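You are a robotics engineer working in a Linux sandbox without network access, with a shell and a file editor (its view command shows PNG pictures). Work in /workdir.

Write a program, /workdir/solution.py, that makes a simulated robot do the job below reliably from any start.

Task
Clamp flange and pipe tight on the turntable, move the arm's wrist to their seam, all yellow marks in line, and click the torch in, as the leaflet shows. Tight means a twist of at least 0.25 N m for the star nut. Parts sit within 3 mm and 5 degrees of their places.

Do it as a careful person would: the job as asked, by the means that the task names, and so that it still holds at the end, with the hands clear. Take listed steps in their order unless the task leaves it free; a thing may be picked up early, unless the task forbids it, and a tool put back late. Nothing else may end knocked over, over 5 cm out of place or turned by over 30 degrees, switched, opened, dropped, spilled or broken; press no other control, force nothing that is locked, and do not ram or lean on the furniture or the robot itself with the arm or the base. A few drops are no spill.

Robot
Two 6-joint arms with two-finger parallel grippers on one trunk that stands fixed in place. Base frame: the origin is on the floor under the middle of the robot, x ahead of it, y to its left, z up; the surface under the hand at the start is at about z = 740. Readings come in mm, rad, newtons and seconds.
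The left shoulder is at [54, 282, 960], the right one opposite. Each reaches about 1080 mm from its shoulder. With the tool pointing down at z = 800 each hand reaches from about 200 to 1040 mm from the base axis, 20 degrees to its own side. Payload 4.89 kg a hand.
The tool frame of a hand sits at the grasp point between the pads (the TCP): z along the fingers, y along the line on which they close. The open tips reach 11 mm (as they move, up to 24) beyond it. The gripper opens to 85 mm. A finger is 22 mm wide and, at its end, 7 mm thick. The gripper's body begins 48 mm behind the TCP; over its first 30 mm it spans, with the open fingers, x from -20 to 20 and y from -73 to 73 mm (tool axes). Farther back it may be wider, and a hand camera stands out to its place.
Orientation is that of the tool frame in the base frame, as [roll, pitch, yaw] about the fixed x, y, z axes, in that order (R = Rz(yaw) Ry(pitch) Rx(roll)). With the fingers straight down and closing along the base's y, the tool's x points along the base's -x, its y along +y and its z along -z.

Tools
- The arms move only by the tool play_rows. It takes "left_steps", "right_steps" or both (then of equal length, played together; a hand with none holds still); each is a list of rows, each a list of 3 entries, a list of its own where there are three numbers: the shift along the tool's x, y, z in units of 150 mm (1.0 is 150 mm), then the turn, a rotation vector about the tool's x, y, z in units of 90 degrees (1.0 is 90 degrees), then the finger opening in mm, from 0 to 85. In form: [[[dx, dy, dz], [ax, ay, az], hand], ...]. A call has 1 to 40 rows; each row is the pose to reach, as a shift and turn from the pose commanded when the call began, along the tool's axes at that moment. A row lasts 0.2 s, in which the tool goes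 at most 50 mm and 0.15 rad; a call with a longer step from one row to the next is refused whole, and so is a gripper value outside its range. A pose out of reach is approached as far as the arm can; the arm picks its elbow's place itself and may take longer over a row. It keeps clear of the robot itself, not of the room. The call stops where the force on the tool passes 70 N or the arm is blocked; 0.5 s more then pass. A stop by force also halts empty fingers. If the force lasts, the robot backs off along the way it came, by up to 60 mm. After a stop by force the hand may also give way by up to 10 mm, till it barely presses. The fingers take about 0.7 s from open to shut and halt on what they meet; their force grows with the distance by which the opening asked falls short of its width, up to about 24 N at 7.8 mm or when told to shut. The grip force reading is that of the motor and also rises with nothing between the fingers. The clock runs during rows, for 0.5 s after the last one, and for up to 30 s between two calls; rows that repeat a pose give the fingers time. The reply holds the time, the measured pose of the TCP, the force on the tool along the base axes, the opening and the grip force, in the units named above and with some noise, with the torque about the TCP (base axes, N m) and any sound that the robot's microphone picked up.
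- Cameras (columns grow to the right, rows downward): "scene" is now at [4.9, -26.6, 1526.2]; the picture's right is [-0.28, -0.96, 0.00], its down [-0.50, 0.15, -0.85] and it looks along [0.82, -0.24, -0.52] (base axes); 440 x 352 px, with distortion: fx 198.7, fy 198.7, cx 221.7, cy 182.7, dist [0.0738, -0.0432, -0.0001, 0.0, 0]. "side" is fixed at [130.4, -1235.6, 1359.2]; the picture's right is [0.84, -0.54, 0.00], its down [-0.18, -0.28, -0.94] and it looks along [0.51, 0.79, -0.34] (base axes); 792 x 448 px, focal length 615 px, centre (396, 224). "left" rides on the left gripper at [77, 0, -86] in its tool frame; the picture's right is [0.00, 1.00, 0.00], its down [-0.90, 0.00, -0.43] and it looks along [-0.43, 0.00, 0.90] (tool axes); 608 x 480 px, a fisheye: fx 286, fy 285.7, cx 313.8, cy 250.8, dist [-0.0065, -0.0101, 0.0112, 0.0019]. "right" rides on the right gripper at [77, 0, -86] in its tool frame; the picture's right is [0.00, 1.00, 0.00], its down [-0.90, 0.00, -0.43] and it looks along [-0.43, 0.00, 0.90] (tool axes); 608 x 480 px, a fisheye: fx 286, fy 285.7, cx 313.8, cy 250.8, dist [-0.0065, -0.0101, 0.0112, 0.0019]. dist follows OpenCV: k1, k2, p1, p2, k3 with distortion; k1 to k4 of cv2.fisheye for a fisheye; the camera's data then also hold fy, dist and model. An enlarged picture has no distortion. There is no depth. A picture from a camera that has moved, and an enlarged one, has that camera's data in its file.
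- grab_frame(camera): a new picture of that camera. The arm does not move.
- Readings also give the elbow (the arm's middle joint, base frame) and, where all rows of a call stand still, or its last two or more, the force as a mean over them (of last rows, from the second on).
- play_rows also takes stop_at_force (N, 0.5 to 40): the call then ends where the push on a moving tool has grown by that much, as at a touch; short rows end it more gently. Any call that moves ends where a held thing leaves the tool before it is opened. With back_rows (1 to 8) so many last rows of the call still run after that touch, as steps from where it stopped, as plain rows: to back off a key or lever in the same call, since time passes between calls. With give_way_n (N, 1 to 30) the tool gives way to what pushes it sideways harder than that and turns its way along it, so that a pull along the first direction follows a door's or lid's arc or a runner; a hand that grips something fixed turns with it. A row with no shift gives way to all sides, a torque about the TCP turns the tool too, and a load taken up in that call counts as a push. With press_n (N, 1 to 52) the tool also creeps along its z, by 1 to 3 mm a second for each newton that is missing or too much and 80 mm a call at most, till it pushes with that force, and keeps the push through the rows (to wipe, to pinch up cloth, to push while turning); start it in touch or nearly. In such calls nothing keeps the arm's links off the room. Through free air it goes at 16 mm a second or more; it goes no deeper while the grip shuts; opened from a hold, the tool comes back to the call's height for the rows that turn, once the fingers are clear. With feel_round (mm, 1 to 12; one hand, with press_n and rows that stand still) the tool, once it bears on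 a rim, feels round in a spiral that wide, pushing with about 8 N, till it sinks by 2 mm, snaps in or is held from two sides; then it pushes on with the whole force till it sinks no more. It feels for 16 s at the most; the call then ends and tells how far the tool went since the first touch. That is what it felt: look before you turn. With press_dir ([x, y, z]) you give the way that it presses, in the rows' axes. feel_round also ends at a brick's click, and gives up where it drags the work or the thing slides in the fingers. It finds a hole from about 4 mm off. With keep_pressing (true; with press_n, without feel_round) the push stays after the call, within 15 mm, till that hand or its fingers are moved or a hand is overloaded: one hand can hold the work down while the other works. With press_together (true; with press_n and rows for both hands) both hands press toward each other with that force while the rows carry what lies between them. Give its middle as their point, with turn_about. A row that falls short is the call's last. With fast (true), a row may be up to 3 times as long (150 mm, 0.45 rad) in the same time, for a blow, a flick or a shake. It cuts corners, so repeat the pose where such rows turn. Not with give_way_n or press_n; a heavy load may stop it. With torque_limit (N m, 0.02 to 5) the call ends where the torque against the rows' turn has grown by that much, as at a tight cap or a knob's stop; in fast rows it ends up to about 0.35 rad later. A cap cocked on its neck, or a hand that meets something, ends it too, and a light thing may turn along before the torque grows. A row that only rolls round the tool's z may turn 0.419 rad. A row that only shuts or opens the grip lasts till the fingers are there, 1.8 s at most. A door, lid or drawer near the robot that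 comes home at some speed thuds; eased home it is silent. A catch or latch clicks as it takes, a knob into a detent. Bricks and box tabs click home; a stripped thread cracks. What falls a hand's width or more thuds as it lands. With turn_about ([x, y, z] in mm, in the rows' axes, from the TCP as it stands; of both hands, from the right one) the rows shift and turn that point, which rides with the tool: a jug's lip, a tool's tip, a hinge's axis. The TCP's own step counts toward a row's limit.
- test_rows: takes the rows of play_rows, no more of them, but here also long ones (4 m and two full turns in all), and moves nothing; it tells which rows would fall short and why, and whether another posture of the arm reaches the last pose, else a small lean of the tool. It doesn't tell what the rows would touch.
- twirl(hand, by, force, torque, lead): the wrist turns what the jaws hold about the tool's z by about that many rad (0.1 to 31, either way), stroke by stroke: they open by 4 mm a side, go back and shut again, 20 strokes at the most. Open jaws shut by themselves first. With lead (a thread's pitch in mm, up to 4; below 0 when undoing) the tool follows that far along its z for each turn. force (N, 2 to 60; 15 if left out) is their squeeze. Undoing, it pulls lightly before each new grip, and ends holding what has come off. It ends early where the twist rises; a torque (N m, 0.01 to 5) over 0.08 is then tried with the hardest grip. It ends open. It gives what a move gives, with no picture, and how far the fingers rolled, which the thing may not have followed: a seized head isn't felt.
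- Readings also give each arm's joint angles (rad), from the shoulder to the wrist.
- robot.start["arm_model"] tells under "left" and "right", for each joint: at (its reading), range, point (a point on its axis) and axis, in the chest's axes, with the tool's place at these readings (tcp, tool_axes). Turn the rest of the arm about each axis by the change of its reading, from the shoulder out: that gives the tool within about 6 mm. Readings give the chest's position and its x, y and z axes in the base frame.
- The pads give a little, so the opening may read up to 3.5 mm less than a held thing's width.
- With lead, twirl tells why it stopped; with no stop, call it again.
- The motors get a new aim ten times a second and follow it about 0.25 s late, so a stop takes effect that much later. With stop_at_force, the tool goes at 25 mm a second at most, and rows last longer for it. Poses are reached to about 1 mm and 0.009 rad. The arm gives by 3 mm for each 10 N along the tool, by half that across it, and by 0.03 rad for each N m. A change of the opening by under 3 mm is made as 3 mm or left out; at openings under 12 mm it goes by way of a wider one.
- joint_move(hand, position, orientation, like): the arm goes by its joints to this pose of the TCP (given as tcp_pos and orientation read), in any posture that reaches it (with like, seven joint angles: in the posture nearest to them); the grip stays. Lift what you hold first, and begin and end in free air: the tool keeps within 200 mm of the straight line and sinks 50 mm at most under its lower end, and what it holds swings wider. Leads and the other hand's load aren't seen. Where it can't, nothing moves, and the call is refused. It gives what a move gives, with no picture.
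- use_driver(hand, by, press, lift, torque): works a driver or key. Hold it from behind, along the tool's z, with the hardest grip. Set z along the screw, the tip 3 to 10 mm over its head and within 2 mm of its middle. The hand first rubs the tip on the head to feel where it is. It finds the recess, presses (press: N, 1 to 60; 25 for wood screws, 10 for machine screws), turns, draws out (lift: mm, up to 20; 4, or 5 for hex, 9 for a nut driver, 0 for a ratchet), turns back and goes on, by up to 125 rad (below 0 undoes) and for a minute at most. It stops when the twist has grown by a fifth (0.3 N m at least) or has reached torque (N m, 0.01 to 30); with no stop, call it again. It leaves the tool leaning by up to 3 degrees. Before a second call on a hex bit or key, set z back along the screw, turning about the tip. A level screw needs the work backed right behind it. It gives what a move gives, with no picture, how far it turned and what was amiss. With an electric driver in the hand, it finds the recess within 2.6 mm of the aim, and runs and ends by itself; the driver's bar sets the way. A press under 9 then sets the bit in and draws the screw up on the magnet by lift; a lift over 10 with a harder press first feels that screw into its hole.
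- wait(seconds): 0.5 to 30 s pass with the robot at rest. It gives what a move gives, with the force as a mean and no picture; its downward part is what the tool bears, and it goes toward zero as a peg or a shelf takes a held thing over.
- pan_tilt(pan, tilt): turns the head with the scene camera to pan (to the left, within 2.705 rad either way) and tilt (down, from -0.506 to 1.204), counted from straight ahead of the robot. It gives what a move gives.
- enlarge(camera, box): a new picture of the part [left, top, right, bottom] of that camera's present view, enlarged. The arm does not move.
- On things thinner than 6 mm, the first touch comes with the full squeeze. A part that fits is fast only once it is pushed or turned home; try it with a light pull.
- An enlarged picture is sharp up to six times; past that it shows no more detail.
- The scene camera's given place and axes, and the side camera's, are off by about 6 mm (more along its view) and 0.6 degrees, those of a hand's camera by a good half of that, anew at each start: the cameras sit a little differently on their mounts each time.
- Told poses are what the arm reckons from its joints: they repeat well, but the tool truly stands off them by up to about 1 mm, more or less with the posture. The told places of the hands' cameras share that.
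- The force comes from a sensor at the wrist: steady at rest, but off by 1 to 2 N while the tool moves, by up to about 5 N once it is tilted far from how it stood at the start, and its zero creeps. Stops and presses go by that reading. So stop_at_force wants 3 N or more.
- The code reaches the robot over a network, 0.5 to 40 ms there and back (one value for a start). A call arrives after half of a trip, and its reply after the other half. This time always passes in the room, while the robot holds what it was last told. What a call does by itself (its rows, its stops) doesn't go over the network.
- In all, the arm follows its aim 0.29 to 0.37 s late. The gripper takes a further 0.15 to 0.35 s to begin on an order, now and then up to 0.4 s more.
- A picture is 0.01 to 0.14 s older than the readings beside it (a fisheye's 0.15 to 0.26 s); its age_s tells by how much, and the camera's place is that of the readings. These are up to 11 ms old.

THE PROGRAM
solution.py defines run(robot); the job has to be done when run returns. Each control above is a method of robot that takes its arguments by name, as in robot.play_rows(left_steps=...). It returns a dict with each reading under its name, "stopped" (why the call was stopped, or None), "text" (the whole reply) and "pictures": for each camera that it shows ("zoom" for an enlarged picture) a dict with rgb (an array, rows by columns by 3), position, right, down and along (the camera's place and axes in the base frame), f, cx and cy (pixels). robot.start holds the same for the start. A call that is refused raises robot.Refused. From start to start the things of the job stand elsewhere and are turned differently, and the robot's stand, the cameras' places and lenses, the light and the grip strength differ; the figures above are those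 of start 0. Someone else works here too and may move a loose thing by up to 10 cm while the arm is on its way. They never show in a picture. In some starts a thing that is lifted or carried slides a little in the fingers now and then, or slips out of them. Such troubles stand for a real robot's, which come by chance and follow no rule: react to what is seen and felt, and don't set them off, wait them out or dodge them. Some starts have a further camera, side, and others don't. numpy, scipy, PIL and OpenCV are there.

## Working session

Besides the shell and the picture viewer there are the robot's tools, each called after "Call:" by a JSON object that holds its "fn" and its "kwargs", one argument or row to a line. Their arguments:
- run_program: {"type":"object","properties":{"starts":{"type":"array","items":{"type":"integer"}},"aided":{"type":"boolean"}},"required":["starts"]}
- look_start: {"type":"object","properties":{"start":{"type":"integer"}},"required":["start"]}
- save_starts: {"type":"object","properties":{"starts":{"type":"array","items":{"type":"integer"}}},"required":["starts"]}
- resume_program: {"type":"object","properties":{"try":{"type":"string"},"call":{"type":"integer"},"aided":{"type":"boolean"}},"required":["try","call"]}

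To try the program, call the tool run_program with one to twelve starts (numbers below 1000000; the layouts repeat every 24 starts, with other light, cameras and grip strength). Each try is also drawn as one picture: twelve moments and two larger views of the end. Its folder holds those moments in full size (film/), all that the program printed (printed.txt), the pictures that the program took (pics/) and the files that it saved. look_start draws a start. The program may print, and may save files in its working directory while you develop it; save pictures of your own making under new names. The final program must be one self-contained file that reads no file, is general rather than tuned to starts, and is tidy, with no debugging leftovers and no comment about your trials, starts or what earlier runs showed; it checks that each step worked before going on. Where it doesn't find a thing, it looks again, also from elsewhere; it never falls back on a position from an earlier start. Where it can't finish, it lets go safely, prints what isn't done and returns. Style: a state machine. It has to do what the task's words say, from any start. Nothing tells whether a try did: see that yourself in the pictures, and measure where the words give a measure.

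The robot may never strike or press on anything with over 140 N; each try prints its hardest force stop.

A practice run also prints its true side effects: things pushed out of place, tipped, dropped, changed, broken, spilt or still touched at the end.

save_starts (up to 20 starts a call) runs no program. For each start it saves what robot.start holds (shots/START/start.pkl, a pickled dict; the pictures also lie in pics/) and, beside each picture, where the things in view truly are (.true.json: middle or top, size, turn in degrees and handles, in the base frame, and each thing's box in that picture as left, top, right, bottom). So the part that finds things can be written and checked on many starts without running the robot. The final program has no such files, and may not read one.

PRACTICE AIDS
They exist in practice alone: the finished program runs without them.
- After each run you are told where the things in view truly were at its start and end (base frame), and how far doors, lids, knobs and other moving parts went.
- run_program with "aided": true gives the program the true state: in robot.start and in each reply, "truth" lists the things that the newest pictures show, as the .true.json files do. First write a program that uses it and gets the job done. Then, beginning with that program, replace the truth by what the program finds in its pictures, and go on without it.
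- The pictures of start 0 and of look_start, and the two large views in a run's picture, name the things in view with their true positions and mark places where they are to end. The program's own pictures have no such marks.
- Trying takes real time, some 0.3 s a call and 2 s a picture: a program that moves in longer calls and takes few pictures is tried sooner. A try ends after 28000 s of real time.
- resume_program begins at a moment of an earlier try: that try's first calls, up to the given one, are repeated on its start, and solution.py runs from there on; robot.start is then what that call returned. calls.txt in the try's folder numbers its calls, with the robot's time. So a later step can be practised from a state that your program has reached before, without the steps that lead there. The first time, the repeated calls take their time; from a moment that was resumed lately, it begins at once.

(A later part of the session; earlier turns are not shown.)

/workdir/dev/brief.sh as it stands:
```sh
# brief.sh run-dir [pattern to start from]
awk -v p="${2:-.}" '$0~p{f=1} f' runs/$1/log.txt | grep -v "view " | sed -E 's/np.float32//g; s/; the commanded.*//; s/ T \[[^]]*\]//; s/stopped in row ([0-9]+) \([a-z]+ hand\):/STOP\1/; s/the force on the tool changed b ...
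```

Call:
{"fn": "run_program", "kwargs": {
  "starts": [96,97,98,99,100,101,102,103,104,105,106,107]
}}

```text
start 96: the program ran to its end; ended at 875 s after 521 calls; force stops 0; side effects: none; picture: runs/026_start96/film.png
truly, at the start (base frame, mm): copper mandrel middle [706.0, -52.0, 758.0], turned -99.0 degrees; steel flange middle [851.0, 43.0, 746.0], turned 94.0 degrees; pipe stub middle [718.0, 58.0, 765.0], turned -52.0 degrees; brass clamp washer middle [983.0, 39.0, 745.0], turned -174.0 degrees; star nut middle [796.0, 250.0, 755.0], turned -110.0 degrees; teaching torch middle [893.0, -489.0, 756.0], turned -45.0 degrees; wrist middle [743.0, -412.0, 901.0], turned to 0.0 degrees (shut 0.0, open 60.0); forearm middle [788.0, -352.0, 910.0], turned to 45.0 degrees (shut 15.0, open 120.0); upper arm middle [856.0, -340.0, 945.0], turned to 90.0 degrees (shut -15.0, open 105.0)
truly, at the end (base frame, mm): copper mandrel middle [706.0, -52.0, 758.0], turned -99.0 degrees; steel flange middle [851.0, 43.0, 746.0], turned 94.0 degrees; pipe stub middle [718.0, 58.0, 765.0], turned -52.0 degrees; brass clamp washer middle [983.0, 39.0, 745.0], turned -174.0 degrees; star nut middle [796.0, 250.0, 755.0], turned -110.0 degrees; teaching torch middle [893.0, -489.0, 756.0], turned -45.0 degrees; wrist middle [743.0, -412.0, 901.0], turned to 0.0 degrees (shut 0.0, open 60.0); forearm middle [788.0, -352.0, 910.0], turned to 45.0 degrees (shut 15.0, open 120.0); upper arm middle [856.0, -340.0, 945.0], turned to 90.0 degrees (shut -15.0, open 105.0)
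truly, parts that move: wrist turns from 0 (shut) to 60 (open) degrees: 0 at the start, 0 to 0 on the way, 0 at the end; forearm turns from 15 (shut) to 120 (open) degrees: 45 at the start, 45 to 45 on the way, 45 at the end; upper arm turns from -15 (shut) to 105 (open) degrees: 90 at the start, 90 to 90 on the way, 90 at the end
Not done: mandrel, flange, pipe, washer, star nut, wrist, forearm, upper arm, torch
end: attempts {'mandrel': 25}

start 97: the program ran to its end; ended at 577 s after 233 calls; force stops 0; side effects: none; picture: runs/026_start97/film.png
truly, at the start (base frame, mm): copper mandrel middle [844.0, 55.0, 758.0], turned 43.0 degrees; steel flange middle [728.0, 75.0, 746.0], turned 124.0 degrees; pipe stub middle [939.0, 47.0, 765.0], turned 107.0 degrees; brass clamp washer middle [722.0, 191.0, 745.0], turned 83.0 degrees; star nut middle [872.0, 166.0, 755.0], turned -170.0 degrees; teaching torch middle [908.0, -583.0, 756.0], turned -143.0 degrees; forearm middle [788.0, -352.0, 910.0], turned to 45.0 degrees (shut 15.0, open 120.0); wrist middle [743.0, -412.0, 901.0], turned to 0.0 degrees (shut 0.0, open 60.0); upper arm middle [856.0, -340.0, 945.0], turned to 90.0 degrees (shut -15.0, open 105.0)
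truly, at the end (base frame, mm): copper mandrel middle [820.0, -130.0, 825.0], turned 55.0 degrees; steel flange middle [820.0, -130.0, 821.0], turned 104.0 degrees; pipe stub middle [820.0, -130.0, 852.0], turned 61.0 degrees; brass clamp washer middle [820.0, -130.0, 882.0], turned 64.0 degrees; star nut middle [820.0, -130.0, 902.0], turned 144.0 degrees; teaching torch middle [820.0, -218.0, 897.0], turned 143.0 degrees
truly, parts that move: forearm turns from 15 (shut) to 120 (open) degrees: 45 at the start, 44.6 to 90.4 on the way, 90.2 at the end; wrist turns from 0 (shut) to 60 (open) degrees: 0 at the start, 0 to 45.8 on the way, 45.4 at the end; upper arm turns from -15 (shut) to 105 (open) degrees: 90 at the start, -0.4 to 90.1 on the way, -0.1 at the end
end: attempts {'pipe': 3, 'star nut': 2, 'torch': 2}

start 98: the program ran to its end; ended at 509 s after 204 calls; force stops 0; side effects: none; picture: runs/026_start98/film.png
truly, at the start (base frame, mm): copper mandrel middle [736.0, 141.0, 758.0], turned 162.0 degrees; steel flange middle [679.0, -191.0, 746.0], turned 37.0 degrees; pipe stub middle [907.0, 12.0, 765.0], turned 82.0 degrees; brass clamp washer middle [696.0, -28.0, 745.0], turned -7.0 degrees; star nut middle [750.0, 52.0, 755.0], turned 103.0 degrees; teaching torch middle [822.0, -486.0, 756.0], turned -158.0 degrees; wrist middle [743.0, -412.0, 901.0], turned to 0.0 degrees (shut 0.0, open 60.0); forearm middle [788.0, -352.0, 910.0], turned to 45.0 degrees (shut 15.0, open 120.0); upper arm middle [856.0, -340.0, 945.0], turned to 90.0 degrees (shut -15.0, open 105.0)
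truly, at the end (base frame, mm): copper mandrel middle [820.0, -130.0, 825.0], turned 146.0 degrees; steel flange middle [820.0, -130.0, 821.0], turned 33.0 degrees; pipe stub middle [820.0, -130.0, 852.0], turned 77.0 degrees; brass clamp washer middle [820.0, -130.0, 882.0], turned -12.0 degrees; star nut middle [820.0, -130.0, 902.0], turned 54.0 degrees; teaching torch middle [820.0, -217.0, 897.0], turned 148.0 degrees
truly, parts that move: wrist turns from 0 (shut) to 60 (open) degrees: 0 at the start, 0 to 46.1 on the way, 45.3 at the end; forearm turns from 15 (shut) to 120 (open) degrees: 45 at the start, 43.8 to 90.1 on the way, 90.1 at the end; upper arm turns from -15 (shut) to 105 (open) degrees: 90 at the start, -0.4 to 90.3 on the way, -0.2 at the end
end: attempts {'torch': 2}

start 99: the program ran to its end; ended at 582 s after 233 calls; force stops 0; side effects: none; picture: runs/026_start99/film.png
truly, at the start (base frame, mm): copper mandrel middle [682.0, -50.0, 758.0], turned 112.0 degrees; steel flange middle [863.0, -20.0, 746.0], turned -2.0 degrees; pipe stub middle [810.0, 99.0, 765.0], turned 31.0 degrees; brass clamp washer middle [674.0, -263.0, 745.0], turned -90.0 degrees; star nut middle [679.0, 38.0, 755.0], turned -146.0 degrees; teaching torch middle [861.0, -600.0, 754.0], turned 129.0 degrees; forearm middle [788.0, -452.0, 910.0], turned to 45.0 degrees (shut 15.0, open 120.0); wrist middle [743.0, -512.0, 901.0], turned to 0.0 degrees (shut 0.0, open 60.0); upper arm middle [855.0, -440.0, 945.0], turned to 90.0 degrees (shut -15.0, open 105.0)
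truly, at the end (base frame, mm): copper mandrel middle [820.0, -230.0, 825.0], turned 99.0 degrees; steel flange middle [820.0, -231.0, 821.0], turned -16.0 degrees; pipe stub middle [820.0, -230.0, 852.0], turned 13.0 degrees; brass clamp washer middle [820.0, -230.0, 882.0], turned -90.0 degrees; star nut middle [820.0, -230.0, 902.0], turned 162.0 degrees; teaching torch middle [821.0, -317.0, 897.0], turned 177.0 degrees; wrist middle [829.0, -328.0, 893.0], turned to 45.4 degrees (shut 0.0, open 60.0)
truly, parts that move: forearm turns from 15 (shut) to 120 (open) degrees: 45 at the start, 44.6 to 90.4 on the way, 90.3 at the end; wrist turns from 0 (shut) to 60 (open) degrees: 0 at the start, 0 to 45.5 on the way, 45.4 at the end; upper arm turns from -15 (shut) to 105 (open) degrees: 90 at the start, -0.5 to 90.4 on the way, -0.3 at the end
end: attempts {'pipe': 3, 'torch': 3}

start 100: the program ran to its end; ended at 544 s after 216 calls; force stops 0; side effects: none; picture: runs/026_start100/film.png
truly, at the start (base frame, mm): copper mandrel middle [753.0, 144.0, 758.0], turned 108.0 degrees; steel flange middle [715.0, -36.0, 746.0], turned -85.0 degrees; pipe stub middle [884.0, 116.0, 765.0], turned -170.0 degrees; brass clamp washer middle [786.0, 217.0, 745.0], turned 154.0 degrees; star nut middle [751.0, 35.0, 755.0], turned 14.0 degrees; teaching torch middle [777.0, -596.0, 756.0], turned -115.0 degrees; wrist middle [793.0, -362.0, 901.0], turned to 0.0 degrees (shut 0.0, open 60.0); forearm middle [838.0, -302.0, 910.0], turned to 45.0 degrees (shut 15.0, open 120.0); upper arm middle [906.0, -290.0, 945.0], turned to 90.0 degrees (shut -15.0, open 105.0)
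truly, at the end (base frame, mm): copper mandrel middle [870.0, -80.0, 825.0], turned 84.0 degrees; steel flange middle [870.0, -80.0, 821.0], turned -92.0 degrees; pipe stub middle [870.0, -79.0, 852.0], turned -174.0 degrees; brass clamp washer middle [870.0, -80.0, 882.0], turned 134.0 degrees; star nut middle [870.0, -80.0, 902.0], turned -38.0 degrees; teaching torch middle [871.0, -167.0, 897.0], turned 160.0 degrees
truly, parts that move: wrist turns from 0 (shut) to 60 (open) degrees: 0 at the start, 0 to 45.6 on the way, 45.4 at the end; forearm turns from 15 (shut) to 120 (open) degrees: 45 at the start, 44.6 to 92.2 on the way, 90.2 at the end; upper arm turns from -15 (shut) to 105 (open) degrees: 90 at the start, -0.7 to 90.5 on the way, -0.3 at the end
end: attempts {'torch': 4}

start 101: the program ran to its end; ended at 515 s after 202 calls; force stops 0; side effects: none; picture: runs/026_start101/film.png
truly, at the start (base frame, mm): copper mandrel middle [838.0, -33.0, 758.0], turned -101.0 degrees; steel flange middle [783.0, 76.0, 746.0], turned -12.0 degrees; pipe stub middle [701.0, 83.0, 765.0], turned 128.0 degrees; brass clamp washer middle [875.0, 37.0, 745.0], turned -107.0 degrees; star nut middle [731.0, -68.0, 755.0], turned -116.0 degrees; teaching torch middle [903.0, -628.0, 756.0], turned -117.0 degrees; forearm middle [788.0, -402.0, 910.0], turned to 45.0 degrees (shut 15.0, open 120.0); wrist middle [743.0, -462.0, 901.0], turned to 0.0 degrees (shut 0.0, open 60.0); upper arm middle [856.0, -390.0, 945.0], turned to 90.0 degrees (shut -15.0, open 105.0)
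truly, at the end (base frame, mm): copper mandrel middle [820.0, -180.0, 825.0], turned -104.0 degrees; steel flange middle [820.0, -180.0, 821.0], turned -18.0 degrees; pipe stub middle [820.0, -179.0, 852.0], turned 108.0 degrees; brass clamp washer middle [820.0, -180.0, 882.0], turned -112.0 degrees; star nut middle [820.0, -180.0, 902.0], turned -136.0 degrees; teaching torch middle [820.0, -267.0, 897.0], turned 149.0 degrees; wrist middle [829.0, -278.0, 893.0], turned to 45.4 degrees (shut 0.0, open 60.0)
truly, parts that move: forearm turns from 15 (shut) to 120 (open) degrees: 45 at the start, 44.9 to 91 on the way, 90.3 at the end; wrist turns from 0 (shut) to 60 (open) degrees: 0 at the start, 0 to 45.5 on the way, 45.4 at the end; upper arm turns from -15 (shut) to 105 (open) degrees: 90 at the start, -0.4 to 90.6 on the way, -0.2 at the end
end: attempts {'torch': 2}

start 102: the program ran to its end; ended at 545 s after 214 calls; force stops 0; side effects: none; picture: runs/026_start102/film.png
truly, at the start (base frame, mm): copper mandrel middle [855.0, 89.0, 758.0], turned -64.0 degrees; steel flange middle [675.0, -139.0, 746.0], turned -159.0 degrees; pipe stub middle [662.0, 218.0, 765.0], turned -118.0 degrees; brass clamp washer middle [837.0, 190.0, 745.0], turned 149.0 degrees; star nut middle [691.0, 4.0, 755.0], turned 166.0 degrees; teaching torch middle [1042.0, -404.0, 756.0], turned -7.0 degrees; wrist middle [743.0, -362.0, 901.0], turned to 0.0 degrees (shut 0.0, open 60.0); forearm middle [788.0, -302.0, 910.0], turned to 45.0 degrees (shut 15.0, open 120.0); upper arm middle [856.0, -290.0, 945.0], turned to 90.0 degrees (shut -15.0, open 105.0)
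truly, at the end (base frame, mm): copper mandrel middle [820.0, -80.0, 825.0], turned -57.0 degrees; steel flange middle [820.0, -80.0, 821.0], turned -163.0 degrees; pipe stub middle [820.0, -80.0, 852.0], turned -137.0 degrees; brass clamp washer middle [820.0, -80.0, 882.0], turned 129.0 degrees; star nut middle [820.0, -80.0, 902.0], turned 138.0 degrees; teaching torch middle [820.0, -167.0, 897.0], turned 148.0 degrees
truly, parts that move: wrist turns from 0 (shut) to 60 (open) degrees: 0 at the start, 0 to 45.5 on the way, 45.4 at the end; forearm turns from 15 (shut) to 120 (open) degrees: 45 at the start, 44.5 to 90.6 on the way, 90.1 at the end; upper arm turns from -15 (shut) to 105 (open) degrees: 90 at the start, -0.5 to 90.2 on the way, -0.2 at the end
end: attempts {'torch': 3}

start 103: the program ran to its end; ended at 574 s after 234 calls; force stops 0; side effects: none; picture: runs/026_start103/film.png
truly, at the start (base frame, mm): copper mandrel middle [853.0, 97.0, 758.0], turned -42.0 degrees; steel flange middle [671.0, -36.0, 746.0], turned 93.0 degrees; pipe stub middle [813.0, 237.0, 765.0], turned -88.0 degrees; brass clamp washer middle [693.0, -197.0, 745.0], turned -74.0 degrees; star nut middle [682.0, 43.0, 755.0], turned 95.0 degrees; teaching torch middle [906.0, -453.0, 756.0], turned -113.0 degrees; forearm middle [788.0, -302.0, 910.0], turned to 45.0 degrees (shut 15.0, open 120.0); wrist middle [743.0, -362.0, 901.0], turned to 0.0 degrees (shut 0.0, open 60.0); upper arm middle [856.0, -290.0, 945.0], turned to 90.0 degrees (shut -15.0, open 105.0)
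truly, at the end (base frame, mm): copper mandrel middle [820.0, -80.0, 825.0], turned -36.0 degrees; steel flange middle [820.0, -80.0, 821.0], turned 89.0 degrees; pipe stub middle [820.0, -80.0, 852.0], turned -109.0 degrees; brass clamp washer middle [820.0, -80.0, 882.0], turned -64.0 degrees; star nut middle [820.0, -80.0, 902.0], turned 65.0 degrees; teaching torch middle [820.0, -167.0, 897.0], turned 138.0 degrees
truly, parts that move: forearm turns from 15 (shut) to 120 (open) degrees: 45 at the start, 44.4 to 90.6 on the way, 90.2 at the end; wrist turns from 0 (shut) to 60 (open) degrees: 0 at the start, 0 to 45.5 on the way, 45.4 at the end; upper arm turns from -15 (shut) to 105 (open) degrees: 90 at the start, -0.4 to 90.3 on the way, -0.2 at the end
end: attempts {'flange': 3, 'torch': 4}

start 104: the program ran to its end; ended at 576 s after 237 calls; force stops 0; side effects: none; picture: runs/026_start104/film.png
truly, at the start (base frame, mm): copper mandrel middle [832.0, 105.0, 758.0], turned 34.0 degrees; steel flange middle [836.0, 190.0, 746.0], turned -86.0 degrees; pipe stub middle [925.0, 173.0, 765.0], turned 66.0 degrees; brass clamp washer middle [740.0, -22.0, 745.0], turned -12.0 degrees; star nut middle [965.0, 256.0, 755.0], turned -66.0 degrees; teaching torch middle [857.0, -449.0, 754.0], turned -154.0 degrees; wrist middle [793.0, -312.0, 901.0], turned to 0.0 degrees (shut 0.0, open 60.0); forearm middle [838.0, -252.0, 910.0], turned to 45.0 degrees (shut 15.0, open 120.0); upper arm middle [906.0, -240.0, 945.0], turned to 90.0 degrees (shut -15.0, open 105.0)
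truly, at the end (base frame, mm): copper mandrel middle [870.0, -30.0, 825.0], turned 37.0 degrees; steel flange middle [870.0, -30.0, 821.0], turned -98.0 degrees; pipe stub middle [869.0, -30.0, 852.0], turned 56.0 degrees; brass clamp washer middle [870.0, -30.0, 882.0], turned -7.0 degrees; star nut middle [870.0, -30.0, 902.0], turned -107.0 degrees; teaching torch middle [870.0, -117.0, 897.0], turned 150.0 degrees
truly, parts that move: wrist turns from 0 (shut) to 60 (open) degrees: 0 at the start, 0 to 45.5 on the way, 45.4 at the end; forearm turns from 15 (shut) to 120 (open) degrees: 45 at the start, 45 to 91.9 on the way, 90.2 at the end; upper arm turns from -15 (shut) to 105 (open) degrees: 90 at the start, -0.6 to 90.2 on the way, -0.2 at the end
end: attempts {'pipe': 2, 'star nut': 2, 'torch': 3}

start 105: the program ran to its end; ended at 566 s after 227 calls; force stops 0; side effects: none; picture: runs/026_start105/film.png
truly, at the start (base frame, mm): copper mandrel middle [847.0, 16.0, 758.0], turned -178.0 degrees; steel flange middle [687.0, -36.0, 746.0], turned 108.0 degrees; pipe stub middle [927.0, 22.0, 765.0], turned -140.0 degrees; brass clamp washer middle [910.0, 128.0, 745.0], turned -10.0 degrees; star nut middle [956.0, 220.0, 755.0], turned -24.0 degrees; teaching torch middle [801.0, -510.0, 756.0], turned 110.0 degrees; wrist middle [743.0, -412.0, 901.0], turned to 0.0 degrees (shut 0.0, open 60.0); forearm middle [788.0, -352.0, 910.0], turned to 45.0 degrees (shut 15.0, open 120.0); upper arm middle [856.0, -340.0, 945.0], turned to 90.0 degrees (shut -15.0, open 105.0)
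truly, at the end (base frame, mm): copper mandrel middle [820.0, -130.0, 825.0], turned 174.0 degrees; steel flange middle [820.0, -130.0, 821.0], turned 103.0 degrees; pipe stub middle [820.0, -130.0, 852.0], turned -145.0 degrees; brass clamp washer middle [820.0, -130.0, 882.0], turned -15.0 degrees; star nut middle [820.0, -130.0, 902.0], turned -75.0 degrees; teaching torch middle [820.0, -218.0, 897.0], turned 161.0 degrees
truly, parts that move: wrist turns from 0 (shut) to 60 (open) degrees: 0 at the start, 0 to 45.5 on the way, 45.4 at the end; forearm turns from 15 (shut) to 120 (open) degrees: 45 at the start, 44.5 to 90.3 on the way, 90.3 at the end; upper arm turns from -15 (shut) to 105 (open) degrees: 90 at the start, -0.4 to 90.2 on the way, -0.2 at the end
end: attempts {'star nut': 2, 'torch': 3}

start 106: the program ran to its end; ended at 582 s after 227 calls; force stops 0; side effects: none; picture: runs/026_start106/film.png
truly, at the start (base frame, mm): copper mandrel middle [803.0, 180.0, 758.0], turned -149.0 degrees; steel flange middle [679.0, -217.0, 746.0], turned 27.0 degrees; pipe stub middle [687.0, 15.0, 765.0], turned -1.0 degrees; brass clamp washer middle [663.0, 129.0, 745.0], turned -106.0 degrees; star nut middle [989.0, 139.0, 755.0], turned 39.0 degrees; teaching torch middle [865.0, -473.0, 756.0], turned 29.0 degrees; wrist middle [743.0, -412.0, 901.0], turned to 0.0 degrees (shut 0.0, open 60.0); forearm middle [788.0, -352.0, 910.0], turned to 45.0 degrees (shut 15.0, open 120.0); upper arm middle [856.0, -340.0, 945.0], turned to 90.0 degrees (shut -15.0, open 105.0)
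truly, at the end (base frame, mm): copper mandrel middle [820.0, -130.0, 825.0], turned -168.0 degrees; steel flange middle [820.0, -130.0, 821.0], turned 39.0 degrees; pipe stub middle [820.0, -129.0, 852.0], turned -5.0 degrees; brass clamp washer middle [820.0, -130.0, 882.0], turned -126.0 degrees; star nut middle [820.0, -130.0, 902.0], turned -21.0 degrees; teaching torch middle [820.0, -217.0, 897.0], turned -168.0 degrees
truly, parts that move: wrist turns from 0 (shut) to 60 (open) degrees: 0 at the start, 0 to 45.6 on the way, 45.4 at the end; forearm turns from 15 (shut) to 120 (open) degrees: 45 at the start, 44.7 to 90.5 on the way, 90.2 at the end; upper arm turns from -15 (shut) to 105 (open) degrees: 90 at the start, -0.5 to 90 on the way, -0.2 at the end
end: attempts {'star nut': 2, 'torch': 4}

start 107: the program ran to its end; ended at 545 s after 215 calls; force stops 0; side effects: none; picture: runs/026_start107/film.png
truly, at the start (base frame, mm): copper mandrel middle [654.0, -19.0, 758.0], turned -2.0 degrees; steel flange middle [715.0, -121.0, 746.0], turned -150.0 degrees; pipe stub middle [929.0, -11.0, 765.0], turned 58.0 degrees; brass clamp washer middle [848.0, 77.0, 745.0], turned -144.0 degrees; star nut middle [730.0, 140.0, 755.0], turned -137.0 degrees; teaching torch middle [782.0, -682.0, 756.0], turned -162.0 degrees; wrist middle [743.0, -412.0, 901.0], turned to 0.0 degrees (shut 0.0, open 60.0); forearm middle [788.0, -352.0, 910.0], turned to 45.0 degrees (shut 15.0, open 120.0); upper arm middle [856.0, -340.0, 945.0], turned to 90.0 degrees (shut -15.0, open 105.0)
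truly, at the end (base frame, mm): copper mandrel middle [820.0, -130.0, 825.0], turned -4.0 degrees; steel flange middle [820.0, -130.0, 821.0], turned -157.0 degrees; pipe stub middle [820.0, -129.0, 852.0], turned 45.0 degrees; brass clamp washer middle [820.0, -130.0, 882.0], turned -148.0 degrees; star nut middle [820.0, -130.0, 902.0], turned 172.0 degrees; teaching torch middle [820.0, -218.0, 897.0], turned 30.0 degrees
truly, parts that move: wrist turns from 0 (shut) to 60 (open) degrees: 0 at the start, 0 to 45.5 on the way, 45.4 at the end; forearm turns from 15 (shut) to 120 (open) degrees: 45 at the start, 44.9 to 90.8 on the way, 90.2 at the end; upper arm turns from -15 (shut) to 105 (open) degrees: 90 at the start, -0.5 to 90.2 on the way, -0.2 at the end
end: attempts {'torch': 4}
```

```bash
cd /workdir && bash dev/brief.sh 026_start96 | head -110
```

```text
  0    0.0 r [ 530.4 -273.8  415.7] z [-0.0, -0.0, -1.0] q6 2 F [0. 0. 0.] op 85.2 
  0    0.0 l [517.5 214.7 411. ] z [0.0, 0.0, -1.0] q6 -9 F [0. 0. 0.] op 85.2 
== survey None call 0
  1    1.9 l [499.5 450.2 380. ] z [-0.0, -0.0, -1.0] q6 -0 F [ 0.2 -0.4 -0.1] op 85.2 
  2    3.6 r [ 650.  -419.8  400.1] z [0.34, -0.0, -0.94] q6 -0 F [-0.2  0.3 -0.9] op 85.2 
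  3    4.6 r [ 650.  -419.9  400. ] z [0.34, -0.0, -0.94] q6 -0 F [ 0.1  0.6 -0.9] op 85.2 
identify torch stand [0.95] none at [ 860.4 -563.   740. ]
  6   11.2 r [ 762.4 -155.3  269.7] z [0.32, 0.12, -0.94] q6 -60 F [-0.1 -0.1 -1. ] op 85.2 
  7   12.3 r [ 762.3 -155.4  269.8] z [0.32, 0.12, -0.94] q6 -60 F [-0.  -0.3 -1. ] op 85.2 
 10   14.9 r [ 762.3 -155.3  269.7] z [0.32, 0.12, -0.94] q6 -0 F [-0.1 -0.4 -0.7] op 85.2 
 11   15.9 r [ 762.3 -155.3  269.7] z [0.32, 0.12, -0.94] q6 -0 F [-0.1 -0.5 -0.8] op 85.2 
 14   18.5 r [ 762.2 -155.1  269.6] z [0.33, 0.12, -0.94] q6 60 F [-0.1 -0.1 -1.1] op 85.2 
 15   19.5 r [ 762.2 -155.1  269.7] z [0.32, 0.12, -0.94] q6 60 F [-0.1 -0.1 -1.2] op 85.2 
calibrated right [0.38, 4.85, -0.07, 0.04, 0.53, 0.01] [920.11, -340.62, 739.79] [1.0, 0.0003, 0.0]
 18   23.2 r [ 619.2 -511.6  300.1] z [0.42, 0.0, -0.91] q6 -26 F [-0.2 -0.3 -1.4] op 85.2 
 19   24.3 r [ 619.4 -511.4  300.1] z [0.42, 0.0, -0.91] q6 -26 F [ 0.2  0.3 -1.2] op 85.2 
joints [89.7 45.6  0.2] [0.3 0.  0.4] 0.69 1.29
joints [89.7 45.6  0.2] [0.3 0.  0.4] 0.69 1.29
 21   29.0 r [ 500.1 -450.   380.1] z [0.01, 0.0, -1.0] q6 -0 F [ 0.   0.1 -0.2] op 85.2 
 22   31.3 l [639.8 139.3 389.8] z [0.34, 0.0, -0.94] q6 -15 F [-1.1  0.2  0.1] op 85.2 
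 23   32.4 l [639.9 139.6 389.8] z [0.35, 0.0, -0.94] q6 -15 F [-1.   0.2  0. ] op 85.2 
 25   34.7 l [773.1 -95.9 269.1] z [0.28, -0.2, -0.94] q6 -60 F [-0.9 -0.2 -1.2] op 85.2 
 26   35.7 l [773.  -96.  269.2] z [0.28, -0.2, -0.94] q6 -60 F [-1.1 -0.1 -0.9] op 85.2 
 29   38.3 l [773.5 -96.  269.2] z [0.28, -0.2, -0.94] q6 0 F [-0.9  0.2 -0.9] op 85.2 
 30   39.3 l [773.3 -96.1 269.6] z [0.28, -0.2, -0.94] q6 -0 F [-0.9  0.2 -1. ] op 85.2 
 33   41.9 l [773.3 -96.3 269.6] z [0.28, -0.2, -0.94] q6 60 F [-1.  -0.2 -1. ] op 85.2 
 34   43.0 l [773.2 -96.2 269.6] z [0.28, -0.2, -0.94] q6 60 F [-0.9 -0.1 -1. ] op 85.2 
calibrated left [0.09, 0.65, 1.94, 0.52, 0.22, -0.25] [919.46, -340.8, 739.79] [1.0, -0.0004, 0.0]
== take_stock None call 36
 37   48.6 l [499.  450.2 379.7] z [0.0, -0.0, -1.0] q6 0 F [ 0.   0.1 -0.3] op 85.2 
 38   50.4 r [ 640.2 -460.5  389.8] z [0.34, 0.0, -0.94] q6 -19 F [ 0.2  0.6 -0.6] op 85.2 
 39   51.4 r [ 640.5 -460.5  389.8] z [0.34, 0.0, -0.94] q6 -19 F [-0.1  0.3 -0.5] op 85.2 
identify torch stand [0.95] none at [ 868.6 -561.6  740. ]
identify torch stand [0.95] none at [1090.6 -140.6  740. ]
 43   56.0 r [ 640.1 -100.5  389.8] z [0.34, 0.0, -0.94] q6 18 F [ 0.4 -0.1 -1.2] op 85.2 
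 44   57.0 r [ 640.1 -100.6  389.7] z [0.34, 0.0, -0.94] q6 18 F [ 0.3 -0.  -1.1] op 85.2 
identify mandrel [0.95] none at [794.6 249.4 740. ]
identify washer [0.95] none at [702.6 -47.6 740. ]
identify star nut [1.27] [797.4 250.3 740. ] [ 0. -0.  1.]
 49   64.2 r [ 500.1 -449.6  379.9] z [-0.0, -0.0, -1.0] q6 0 F [-0.1  0.5  0.3] op 85.2 
 50   66.5 l [639.2 139.1 390.1] z [0.34, 0.0, -0.94] q6 -15 F [-0.8 -0.3 -0.1] op 85.2 
 51   67.5 l [639.4 139.5 390.1] z [0.34, 0.0, -0.94] q6 -15 F [-0.7  0.1 -0.2] op 85.2 
identify torch stand [0.96] [ 867.  -557.4  740. ] [-0. -0.  1.]
identify torch [1.27] [ 906.7 -475.3  755.9] [0.7 0.7 0. ]
identify mandrel [1.27] [705.8 -53.  740. ] [0. 0. 1.]
identify flange [1.17] [850.9  42.6 740. ] [-0.  0.  1.]
identify pipe [1.5] [717.4  57.5 740. ] [ 0. -0.  1.]
identify washer [1.34] [982.2  38.9 740. ] [-0. -0.  1.]
== next_step None call 59
== approach mandrel call 59
 60   77.9 l [499.5 450.  379.3] z [-0.0, -0.01, -1.0] q6 0 F [-0.7 -0.2 -0.6] op 85.2 
 61   81.2 r [701.4 -53.5  98.2] z [0.41, 0.11, -0.91] q6 5 F [-0.1  0.1 -1. ] op 49.2 
 62   82.3 r [701.6 -53.6  98.3] z [0.41, 0.11, -0.91] q6 5 F [-0.2  0.1 -0.9] op 49.2 
identify mandrel [0.95] none at [705.8 -53.  740. ]
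identify mandrel [0.95] none at [785.6 236.4 740. ]
== next_step mandrel call 65
== find mandrel call 65
 66   94.3 r [ 640.  -100.5  389.9] z [0.35, 0.0, -0.94] q6 18 F [ 0.2  0.1 -1.4] op 85.2 
 67   95.3 r [ 639.9 -100.6  389.8] z [0.34, 0.0, -0.94] q6 18 F [ 0.   0.3 -1.3] op 85.2 
identify star nut [1.26] [797.4 250.6 740. ] [ 0. -0.  1.]
identify flange [0.95] none at [850.9  42.6 740. ]
identify flange [0.95] none at [771.5 -93.2 748. ]
identify pipe [0.99] [718.4  58.6 740. ] [-0.  0.  1.]
identify washer [0.95] none at [982.2  38.9 740. ]
identify washer [0.95] none at [702.6 -47.6 740. ]
identify mandrel [0.95] none at [795.6 253.4 740. ]
 76  118.8 r [ 499.9 -449.4  379.8] z [0.01, 0.01, -1.0] q6 -0 F [ 0.1  0.5 -0.2] op 85.2 
 77  121.1 l [640.1 139.1 390. ] z [0.34, 0.01, -0.94] q6 -15 F [-0.9 -0.1  0.1] op 85.2 
 78  122.1 l [640.2 139.4 389.9] z [0.34, 0.0, -0.94] q6 -15 F [-0.9  0.3  0. ] op 85.2 
identify star nut [1.38] [796.4 249.4 740. ] [ 0. -0.  1.]
identify pipe [1.5] [717.9  57.6 740. ] [ 0. -0.  1.]
identify mandrel [1.29] [706.1 -53.  740. ] [0. 0. 1.]
== approach mandrel call 82
 83  125.4 l [499.3 450.  379.8] z [0.0, -0.0, -1.0] q6 0 F [0.2 0.1 0. ] op 85.2 
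 84  128.5 r [702.4 -53.1  97.7] z [0.41, 0.11, -0.91] q6 5 F [ 0.1  0.4 -1.1] op 49.2 
 85  129.5 r [701.8 -53.7  98.5] z [0.41, 0.11, -0.91] q6 5 F [-0.1 -0.2 -1.1] op 49.2 
identify mandrel [0.95] none at [706.1 -53.  740. ]
== next_step mandrel call 87
== find mandrel call 87
 88  137.4 r [ 499.9 -449.5  379.7] z [0.01, 0.01, -1.0] q6 -0 F [-0.2  0.4 -0.3] op 49.2 
 89  139.7 l [639.4 139.7 389.6] z [0.34, 0.0, -0.94] q6 -15 F [-1.1 -0.1  0.2] op 85.2 
 90  140.7 l [639.6 139.8 390.5] z [0.34, -0.0, -0.94] q6 -15 F [-0.8  0.5 -0.1] op 85.2 
identify star nut [1.39] [796.1 249.3 740. ] [ 0. -0.  1.]
identify pipe [1.5] [717.5  57.5 740. ] [ 0. -0.  1.]
identify mandrel [1.28] [705.9 -53.1 740. ] [0. 0. 1.]
== approach mandrel call 94
 95  144.0 l [499.5 450.  380. ] z [0.0, -0.01, -1.0] q6 0 F [-0.2 -0.1 -0.3] op 85.2 
 96  147.1 r [701.9 -53.8  97.8] z [0.41, 0.11, -0.91] q6 4 F [ 0.   0.  -0.8] op 49.2 
 97  148.1 r [702.1 -54.2  97.9] z [0.41, 0.11, -0.91] q6 4 F [-0.1 -0.1 -1.1] op 49.2 
identify mandrel [0.95] none at [705.9 -53.1 740. ]
== next_step mandrel call 99
== find mandrel call 99
100  155.9 r [ 639.9 -460.5  389.6] z [0.34, 0.0, -0.94] q6 -19 F [ 0.4  0.5 -1.2] op 85.2 
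101  156.9 r [ 639.9 -460.7  390.1] z [0.34, 0.0, -0.94] q6 -19 F [ 0.1  0.3 -1. ] op 85.2 
identify star nut [1.22] [797.4 252.2 740. ] [-0. -0.  1.]
identify pipe [0.95] none at [717.6  57.5 740. ]
identify pipe [0.95] none at [795.6 249.4 740. ]
identify pipe [0.95] none at [ 777.6 -173.2  748. ]
identify pipe [0.95] none at [ 921.6 -371.1  748. ]
identify pipe [0.95] none at [ 937.6 -209.1  748. ]
identify pipe [0.95] none at [ 845.6 -173.1  748. ]
identify mandrel [0.95] none at [791.6 245.4 740. ]
111  176.9 r [ 750.3 -281.3  390.4] z [0.34, 0.0, -0.94] q6 0 F [-0.1  0.3 -1.1] op 85.2 
112  177.9 r [ 750.3 -281.3  390.4] z [0.34, 0.0, -0.94] q6 0 F [-0.2  0.3 -1.1] op 85.2 
identify star nut [1.21] [797.4 250.7 740. ] [0. 0. 1.]
115  183.2 r [ 750.4 -599.6  389.8] z [0.34, -0.0, -0.94] q6 -27 F [ 0.1  0.3 -1.5] op 85.2 
116  184.2 r [ 750.4 -599.6  389.8] z [0.34, -0.0, -0.94] q6 -27 F [ 0.1  0.2 -1.5] op 85.2 
118  188.3 r [ 640.2 -100.8  390.2] z [0.34, -0.0, -0.94] q6 19 F [ 0.5  0.3 -1.3] op 85.2 
119  189.3 r [ 640.2 -100.7  390.2] z [0.34, -0.0, -0.94] q6 19 F [ 0.3  0.3 -1.3] op 85.2 
identify star nut [1.25] [797.6 250.9 740. ] [ 0. -0.  1.]
```

```bash
cd /workdir && cat src/c_vision.py
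```

```text
# ---------------------------------------------------------------------------- pictures

# Colours are told apart by their hue, saturation and lightness against the bench's wood.
COLOURS = {"red": [(-33, 5), (0.45, 9), (-9, 9)], "copper": [(-58, -33), (0.42, 9), (-9, 9)],
           "brass": [(-90, -62), (0.48, 9), (-9, 9)], "green": [(-130, -92), (0.15, 0.6), (-0.7, 9)],
           "teal": [(-180, -130), (0.17, 9), (-9, -0.1)], "steel": [(-180, 180), (0, 0.14), (-0.7, 9)],
           "plate": [(-180, 180), (0, 0.15), (-0.9, 0)], "iron": [(-180, 180), (0, 0.36), (-9, -0.42)],
           "paper": [(-180, 180), (0, 0.14), (-0.35, 9)]}


class View:
    """A picture of a hand camera, with the camera's pose and the fingers that stand in its way."""

    def __init__(self, picture, tool, opening, mount, white):
        self.lens, self.tool, self.white = picture, tool, white
        self.rgb = np.asarray(picture["rgb"], np.float32)
        self.smooth = cv2.GaussianBlur(self.rgb, (0, 0), 1.0)
        self.size = np.array(self.rgb.shape[1::-1])
        self.told = Pose(tool.at(CAMERA.p), np.array([picture[k] for k in ("right", "down", "along")]).T)
        self.fingers = placed(fingers(round(opening)), tool)
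        self.calibrate(mount)

    def calibrate(self, mount):
        self.camera = self.told @ Pose(mount[:3], spin(mount[3:]))

    def tints(self):
        red, green, blue = np.log((cv2.GaussianBlur(self.rgb, (0, 0), 0.7) + 8) / (self.white + 8)).transpose(2, 0, 1)
        u, v = red - green + 0.1, blue - green - 0.24
        shade = np.dstack([np.degrees(np.arctan2(v, u)), np.hypot(u, v), (red + green + blue) / 3])
        return {name: np.float32(cv2.inRange(shade, *np.array(limits, float).T) > 0) for name, limits in COLOURS.items()}

    @functools.lru_cache(maxsize=4)
    def ridges(self, blur):
        """How clear an edge there is near each pixel, for eight directions of its normal."""
        image = cv2.GaussianBlur(self.rgb, (0, 0), blur)
        across, down = (cv2.Sobel(image, -1, *order) * blur / 8 for order in ((1, 0), (0, 1)))
        slopes = [length(across * np.cos(a) + down * np.sin(a)) for a in np.arange(8) * np.pi / 8]
        return np.array([np.tanh(np.maximum(slopes[k] - slopes[k - 4], 0) / 12) for k in range(8)], np.float32)

    def pixels(self, points):
        return project(self.lens, self.camera.local(points))

    def scale(self, point):
        """Pixels to the mm at that point."""
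        return self.lens["f"] / length(point - self.camera.p)

    def shows(self, points, blockers, margin=3):
        pixels = self.pixels(points)
        inside = ((pixels > margin) & (pixels < self.size - 1 - margin)).all(1)
        inside &= unit(self.camera.local(points))[:, 2] > 0.55
        inside[inside] = ~hidden(points[inside], self.camera.p, list(blockers) + self.fingers)
        return inside

    def outline(self, body, blockers=()):
        """The body's visible edges: their points on each shape, and all their pixels and normals."""
        edges = [shape.edges(pose.local(self.camera.p)) for shape, pose in body]
        points = np.vstack([pose.at(e[0]) for (_, pose), e in zip(body, edges)])
        tangents = np.vstack([e[1] @ pose.R.T for (_, pose), e in zip(body, edges)])
        seen = self.shows(points, body + list(blockers))
        pixels = self.pixels(points[seen])
        along = unit(self.pixels(points[seen] + 0.05 * tangents[seen]) - pixels)
        picks = np.split(seen, np.cumsum([len(e[0]) for e in edges])[:-1])
        return [e[0][pick] for e, pick in zip(edges, picks)], pixels, along[:, ::-1] * [-1, 1]

    def surface(self, body, blockers=()):
        """Points on the body's visible faces, by their colour."""
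        faces = {}
        for shape, pose in body:
            points, normals = pose.at(shape.skin[0]), shape.skin[1] @ pose.R.T
            points = points[(unit(self.camera.p - points) * normals).sum(1) > 0.4]
            points = points[self.shows(points, body + list(blockers))]
            if len(points) and shape.colour:
                faces.setdefault(shape.colour, []).append(points)
        return {colour: np.vstack(points) for colour, points in faces.items()}

    def spots(self, points):
        """The rows and columns in which the points show."""
        pixels = np.clip(self.pixels(points.reshape(-1, 3)).round(), 0, self.size - 1).astype(int)
        return pixels[:, 1].reshape(points.shape[:-1]), pixels[:, 0].reshape(points.shape[:-1])

    def colouring(self, body, shifts, blockers=()):
        """For each shift of the body, the share of its visible faces that have their colour."""
        hits = [self.tints[colour][self.spots(points + shifts[:, None])]
                for colour, points in self.surface(body, blockers).items()]
        return np.hstack(hits).mean(1) if hits else np.zeros(len(shifts))

    def likeness(self, body, shifts, slack, blockers=()):
        """For each shift of the body, how well it suits the picture if it may be off by the slack."""
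        edges, _, normals = self.outline(body, blockers)
        points = np.vstack([pose.at(p) for (_, pose), p in zip(body, edges)])
        if len(points) < 20:
            return np.zeros(len(shifts))
        some = np.linspace(0, len(points) - 1, min(len(points), 160)).astype(int)
        ways = np.round(np.arctan2(normals[some, 1], normals[some, 0]) * 8 / np.pi).astype(int) % 8
        ridges = self.ridges(max(round(slack * self.scale(points[0])), 1))
        edge = ridges[(ways, *self.spots(points[some] + shifts[:, None]))].sum(1) / (len(some) + 8)
        return edge + 0.4 * self.colouring(body, shifts, blockers)

    def snap(self, pixels, normals, width):
        """How far along each normal the nearest clear edge lies, and how much to trust it."""
        steps = np.arange(-width - 1, width + 1.01, 0.5)
        along = normals[:, ::-1] * [1, -1]
        strip = 0
        for side in (-2, 0, 2):
            at = (pixels[:, None] + steps[:, None] * normals[:, None] + side * along[:, None]).astype(np.float32)
            strip = strip + cv2.remap(self.smooth, at[..., 0], at[..., 1], cv2.INTER_CUBIC,
                                      borderMode=cv2.BORDER_REPLICATE) / 3
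        slope = length(strip[:, 2:] - strip[:, :-2])
        before, here, after, steps = slope[:, :-2], slope[:, 1:-1], slope[:, 2:], steps[2:-2]
        merit = np.minimum(here, 25) * np.exp(-0.5 * (steps / (0.6 * width)) ** 2)
        merit *= (here >= before) & (here > after) & (here > 3)
        best = np.arange(len(pixels)), merit.argmax(1)
        bend = np.minimum(before[best] - 2 * here[best] + after[best], -1e-6)
        offset = steps[best[1]] + np.clip(0.25 * (before[best] - after[best]) / bend, -0.5, 0.5)
        return offset, np.minimum(here[best] / 12, 1) * (merit[best] > 0)

    def support(self, body, blockers=()):
        """The share of the body's visible outline, by length, that lies on an edge in the picture."""
        _, pixels, normals = self.outline(body, blockers)
        if len(pixels) < 20:
            return 0.0
        offset, trust = self.snap(pixels, normals, 4)
        scale = self.scale(body[0][1].p)
        _, cells, crowds = np.unique(pixels // (3 * scale), axis=0, return_inverse=True, return_counts=True)
        hits = (np.abs(offset) < 0.7 + 0.25 * scale) * np.minimum(2 * trust, 1)
        return float(np.average(hits, weights=1 / crowds[cells.ravel()]))

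    def quality(self, body, blockers=()):
        """How surely the body is there, from 0 to 1.5, by its edges and its colours."""
        return self.support(body, blockers) + 0.5 * self.colouring(body, np.zeros((1, 3)), blockers)[0]


def project(lens, points):
    """The pixels of points that are given in the camera's frame."""
    across, depth = points[:, :2], points[:, 2]
    if lens.get("model") == "fisheye":
        angle = np.arctan2(length(across), depth)
        radius = angle * np.polyval([*lens["dist"][::-1], 1], angle ** 2)
        across = unit(across) * radius[:, None]
    else:
        across = across / np.maximum(depth, 1)[:, None]
    return across * [lens["f"], lens.get("fy", lens["f"])] + [lens["cx"], lens["cy"]]


def lattice(reach, pitch, axes=(X, Y)):
    steps = np.arange(-(reach // pitch), reach // pitch + 1) * pitch
    return np.array(list(itertools.product(steps, repeat=len(axes)))) @ np.array(axes)


def match(view, guesses, build, shifts, slack, blockers=()):
    """The guess, and the shift of its body, that suit the picture best, and how well."""
    scores = np.array([view.likeness(build(guess), shifts, slack, blockers) for guess in guesses])
    best, shift = np.unravel_index(scores.argmax(), scores.shape)
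    return guesses[best], shifts[shift], scores.max()


def fit(views, build, spread, widths, blockers=()):
    """The parameters at which build(parameters, view) gives a body that lies on the views' edges.

    The parameters start at zero and are expected to stay within about their spread. The widths
    are the search widths for edges, in pixels, from round to round.
    """
    spread = np.asarray(spread, float)
    x = np.zeros(len(spread))
    for width in widths:
        rows, gaps, trusts = [], [], []
        for view in views:
            points, pixels, normals = view.outline(build(x, view), blockers)
            if not len(pixels):
                continue
            columns = []
            for step in np.eye(len(x)) * 0.02:
                moved = np.vstack([pose.at(p) for (_, pose), p in zip(build(x + step, view), points)])
                columns.append(((view.pixels(moved) - pixels) * normals).sum(1) / 0.02)
            gap, trust = view.snap(pixels, normals, width)
            rows.append(np.array(columns).T), gaps.append(gap), trusts.append(trust)
        if not rows:
            break
        slopes, gap, trust = np.vstack(rows), np.concatenate(gaps), np.concatenate(trusts)
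        prior = (max(width / 2, 2) / spread) ** 2
        change = np.zeros(len(x))
        for softness in np.geomspace(width, max(width / 6, 0.5), 6):
            weight = trust ** 2 / (1 + ((gap - slopes @ change) / softness) ** 2)
            weighted = slopes.T * weight
            change = np.linalg.solve(weighted @ slopes + np.diag(prior), weighted @ gap - prior * x)
        x += change
    return x
```

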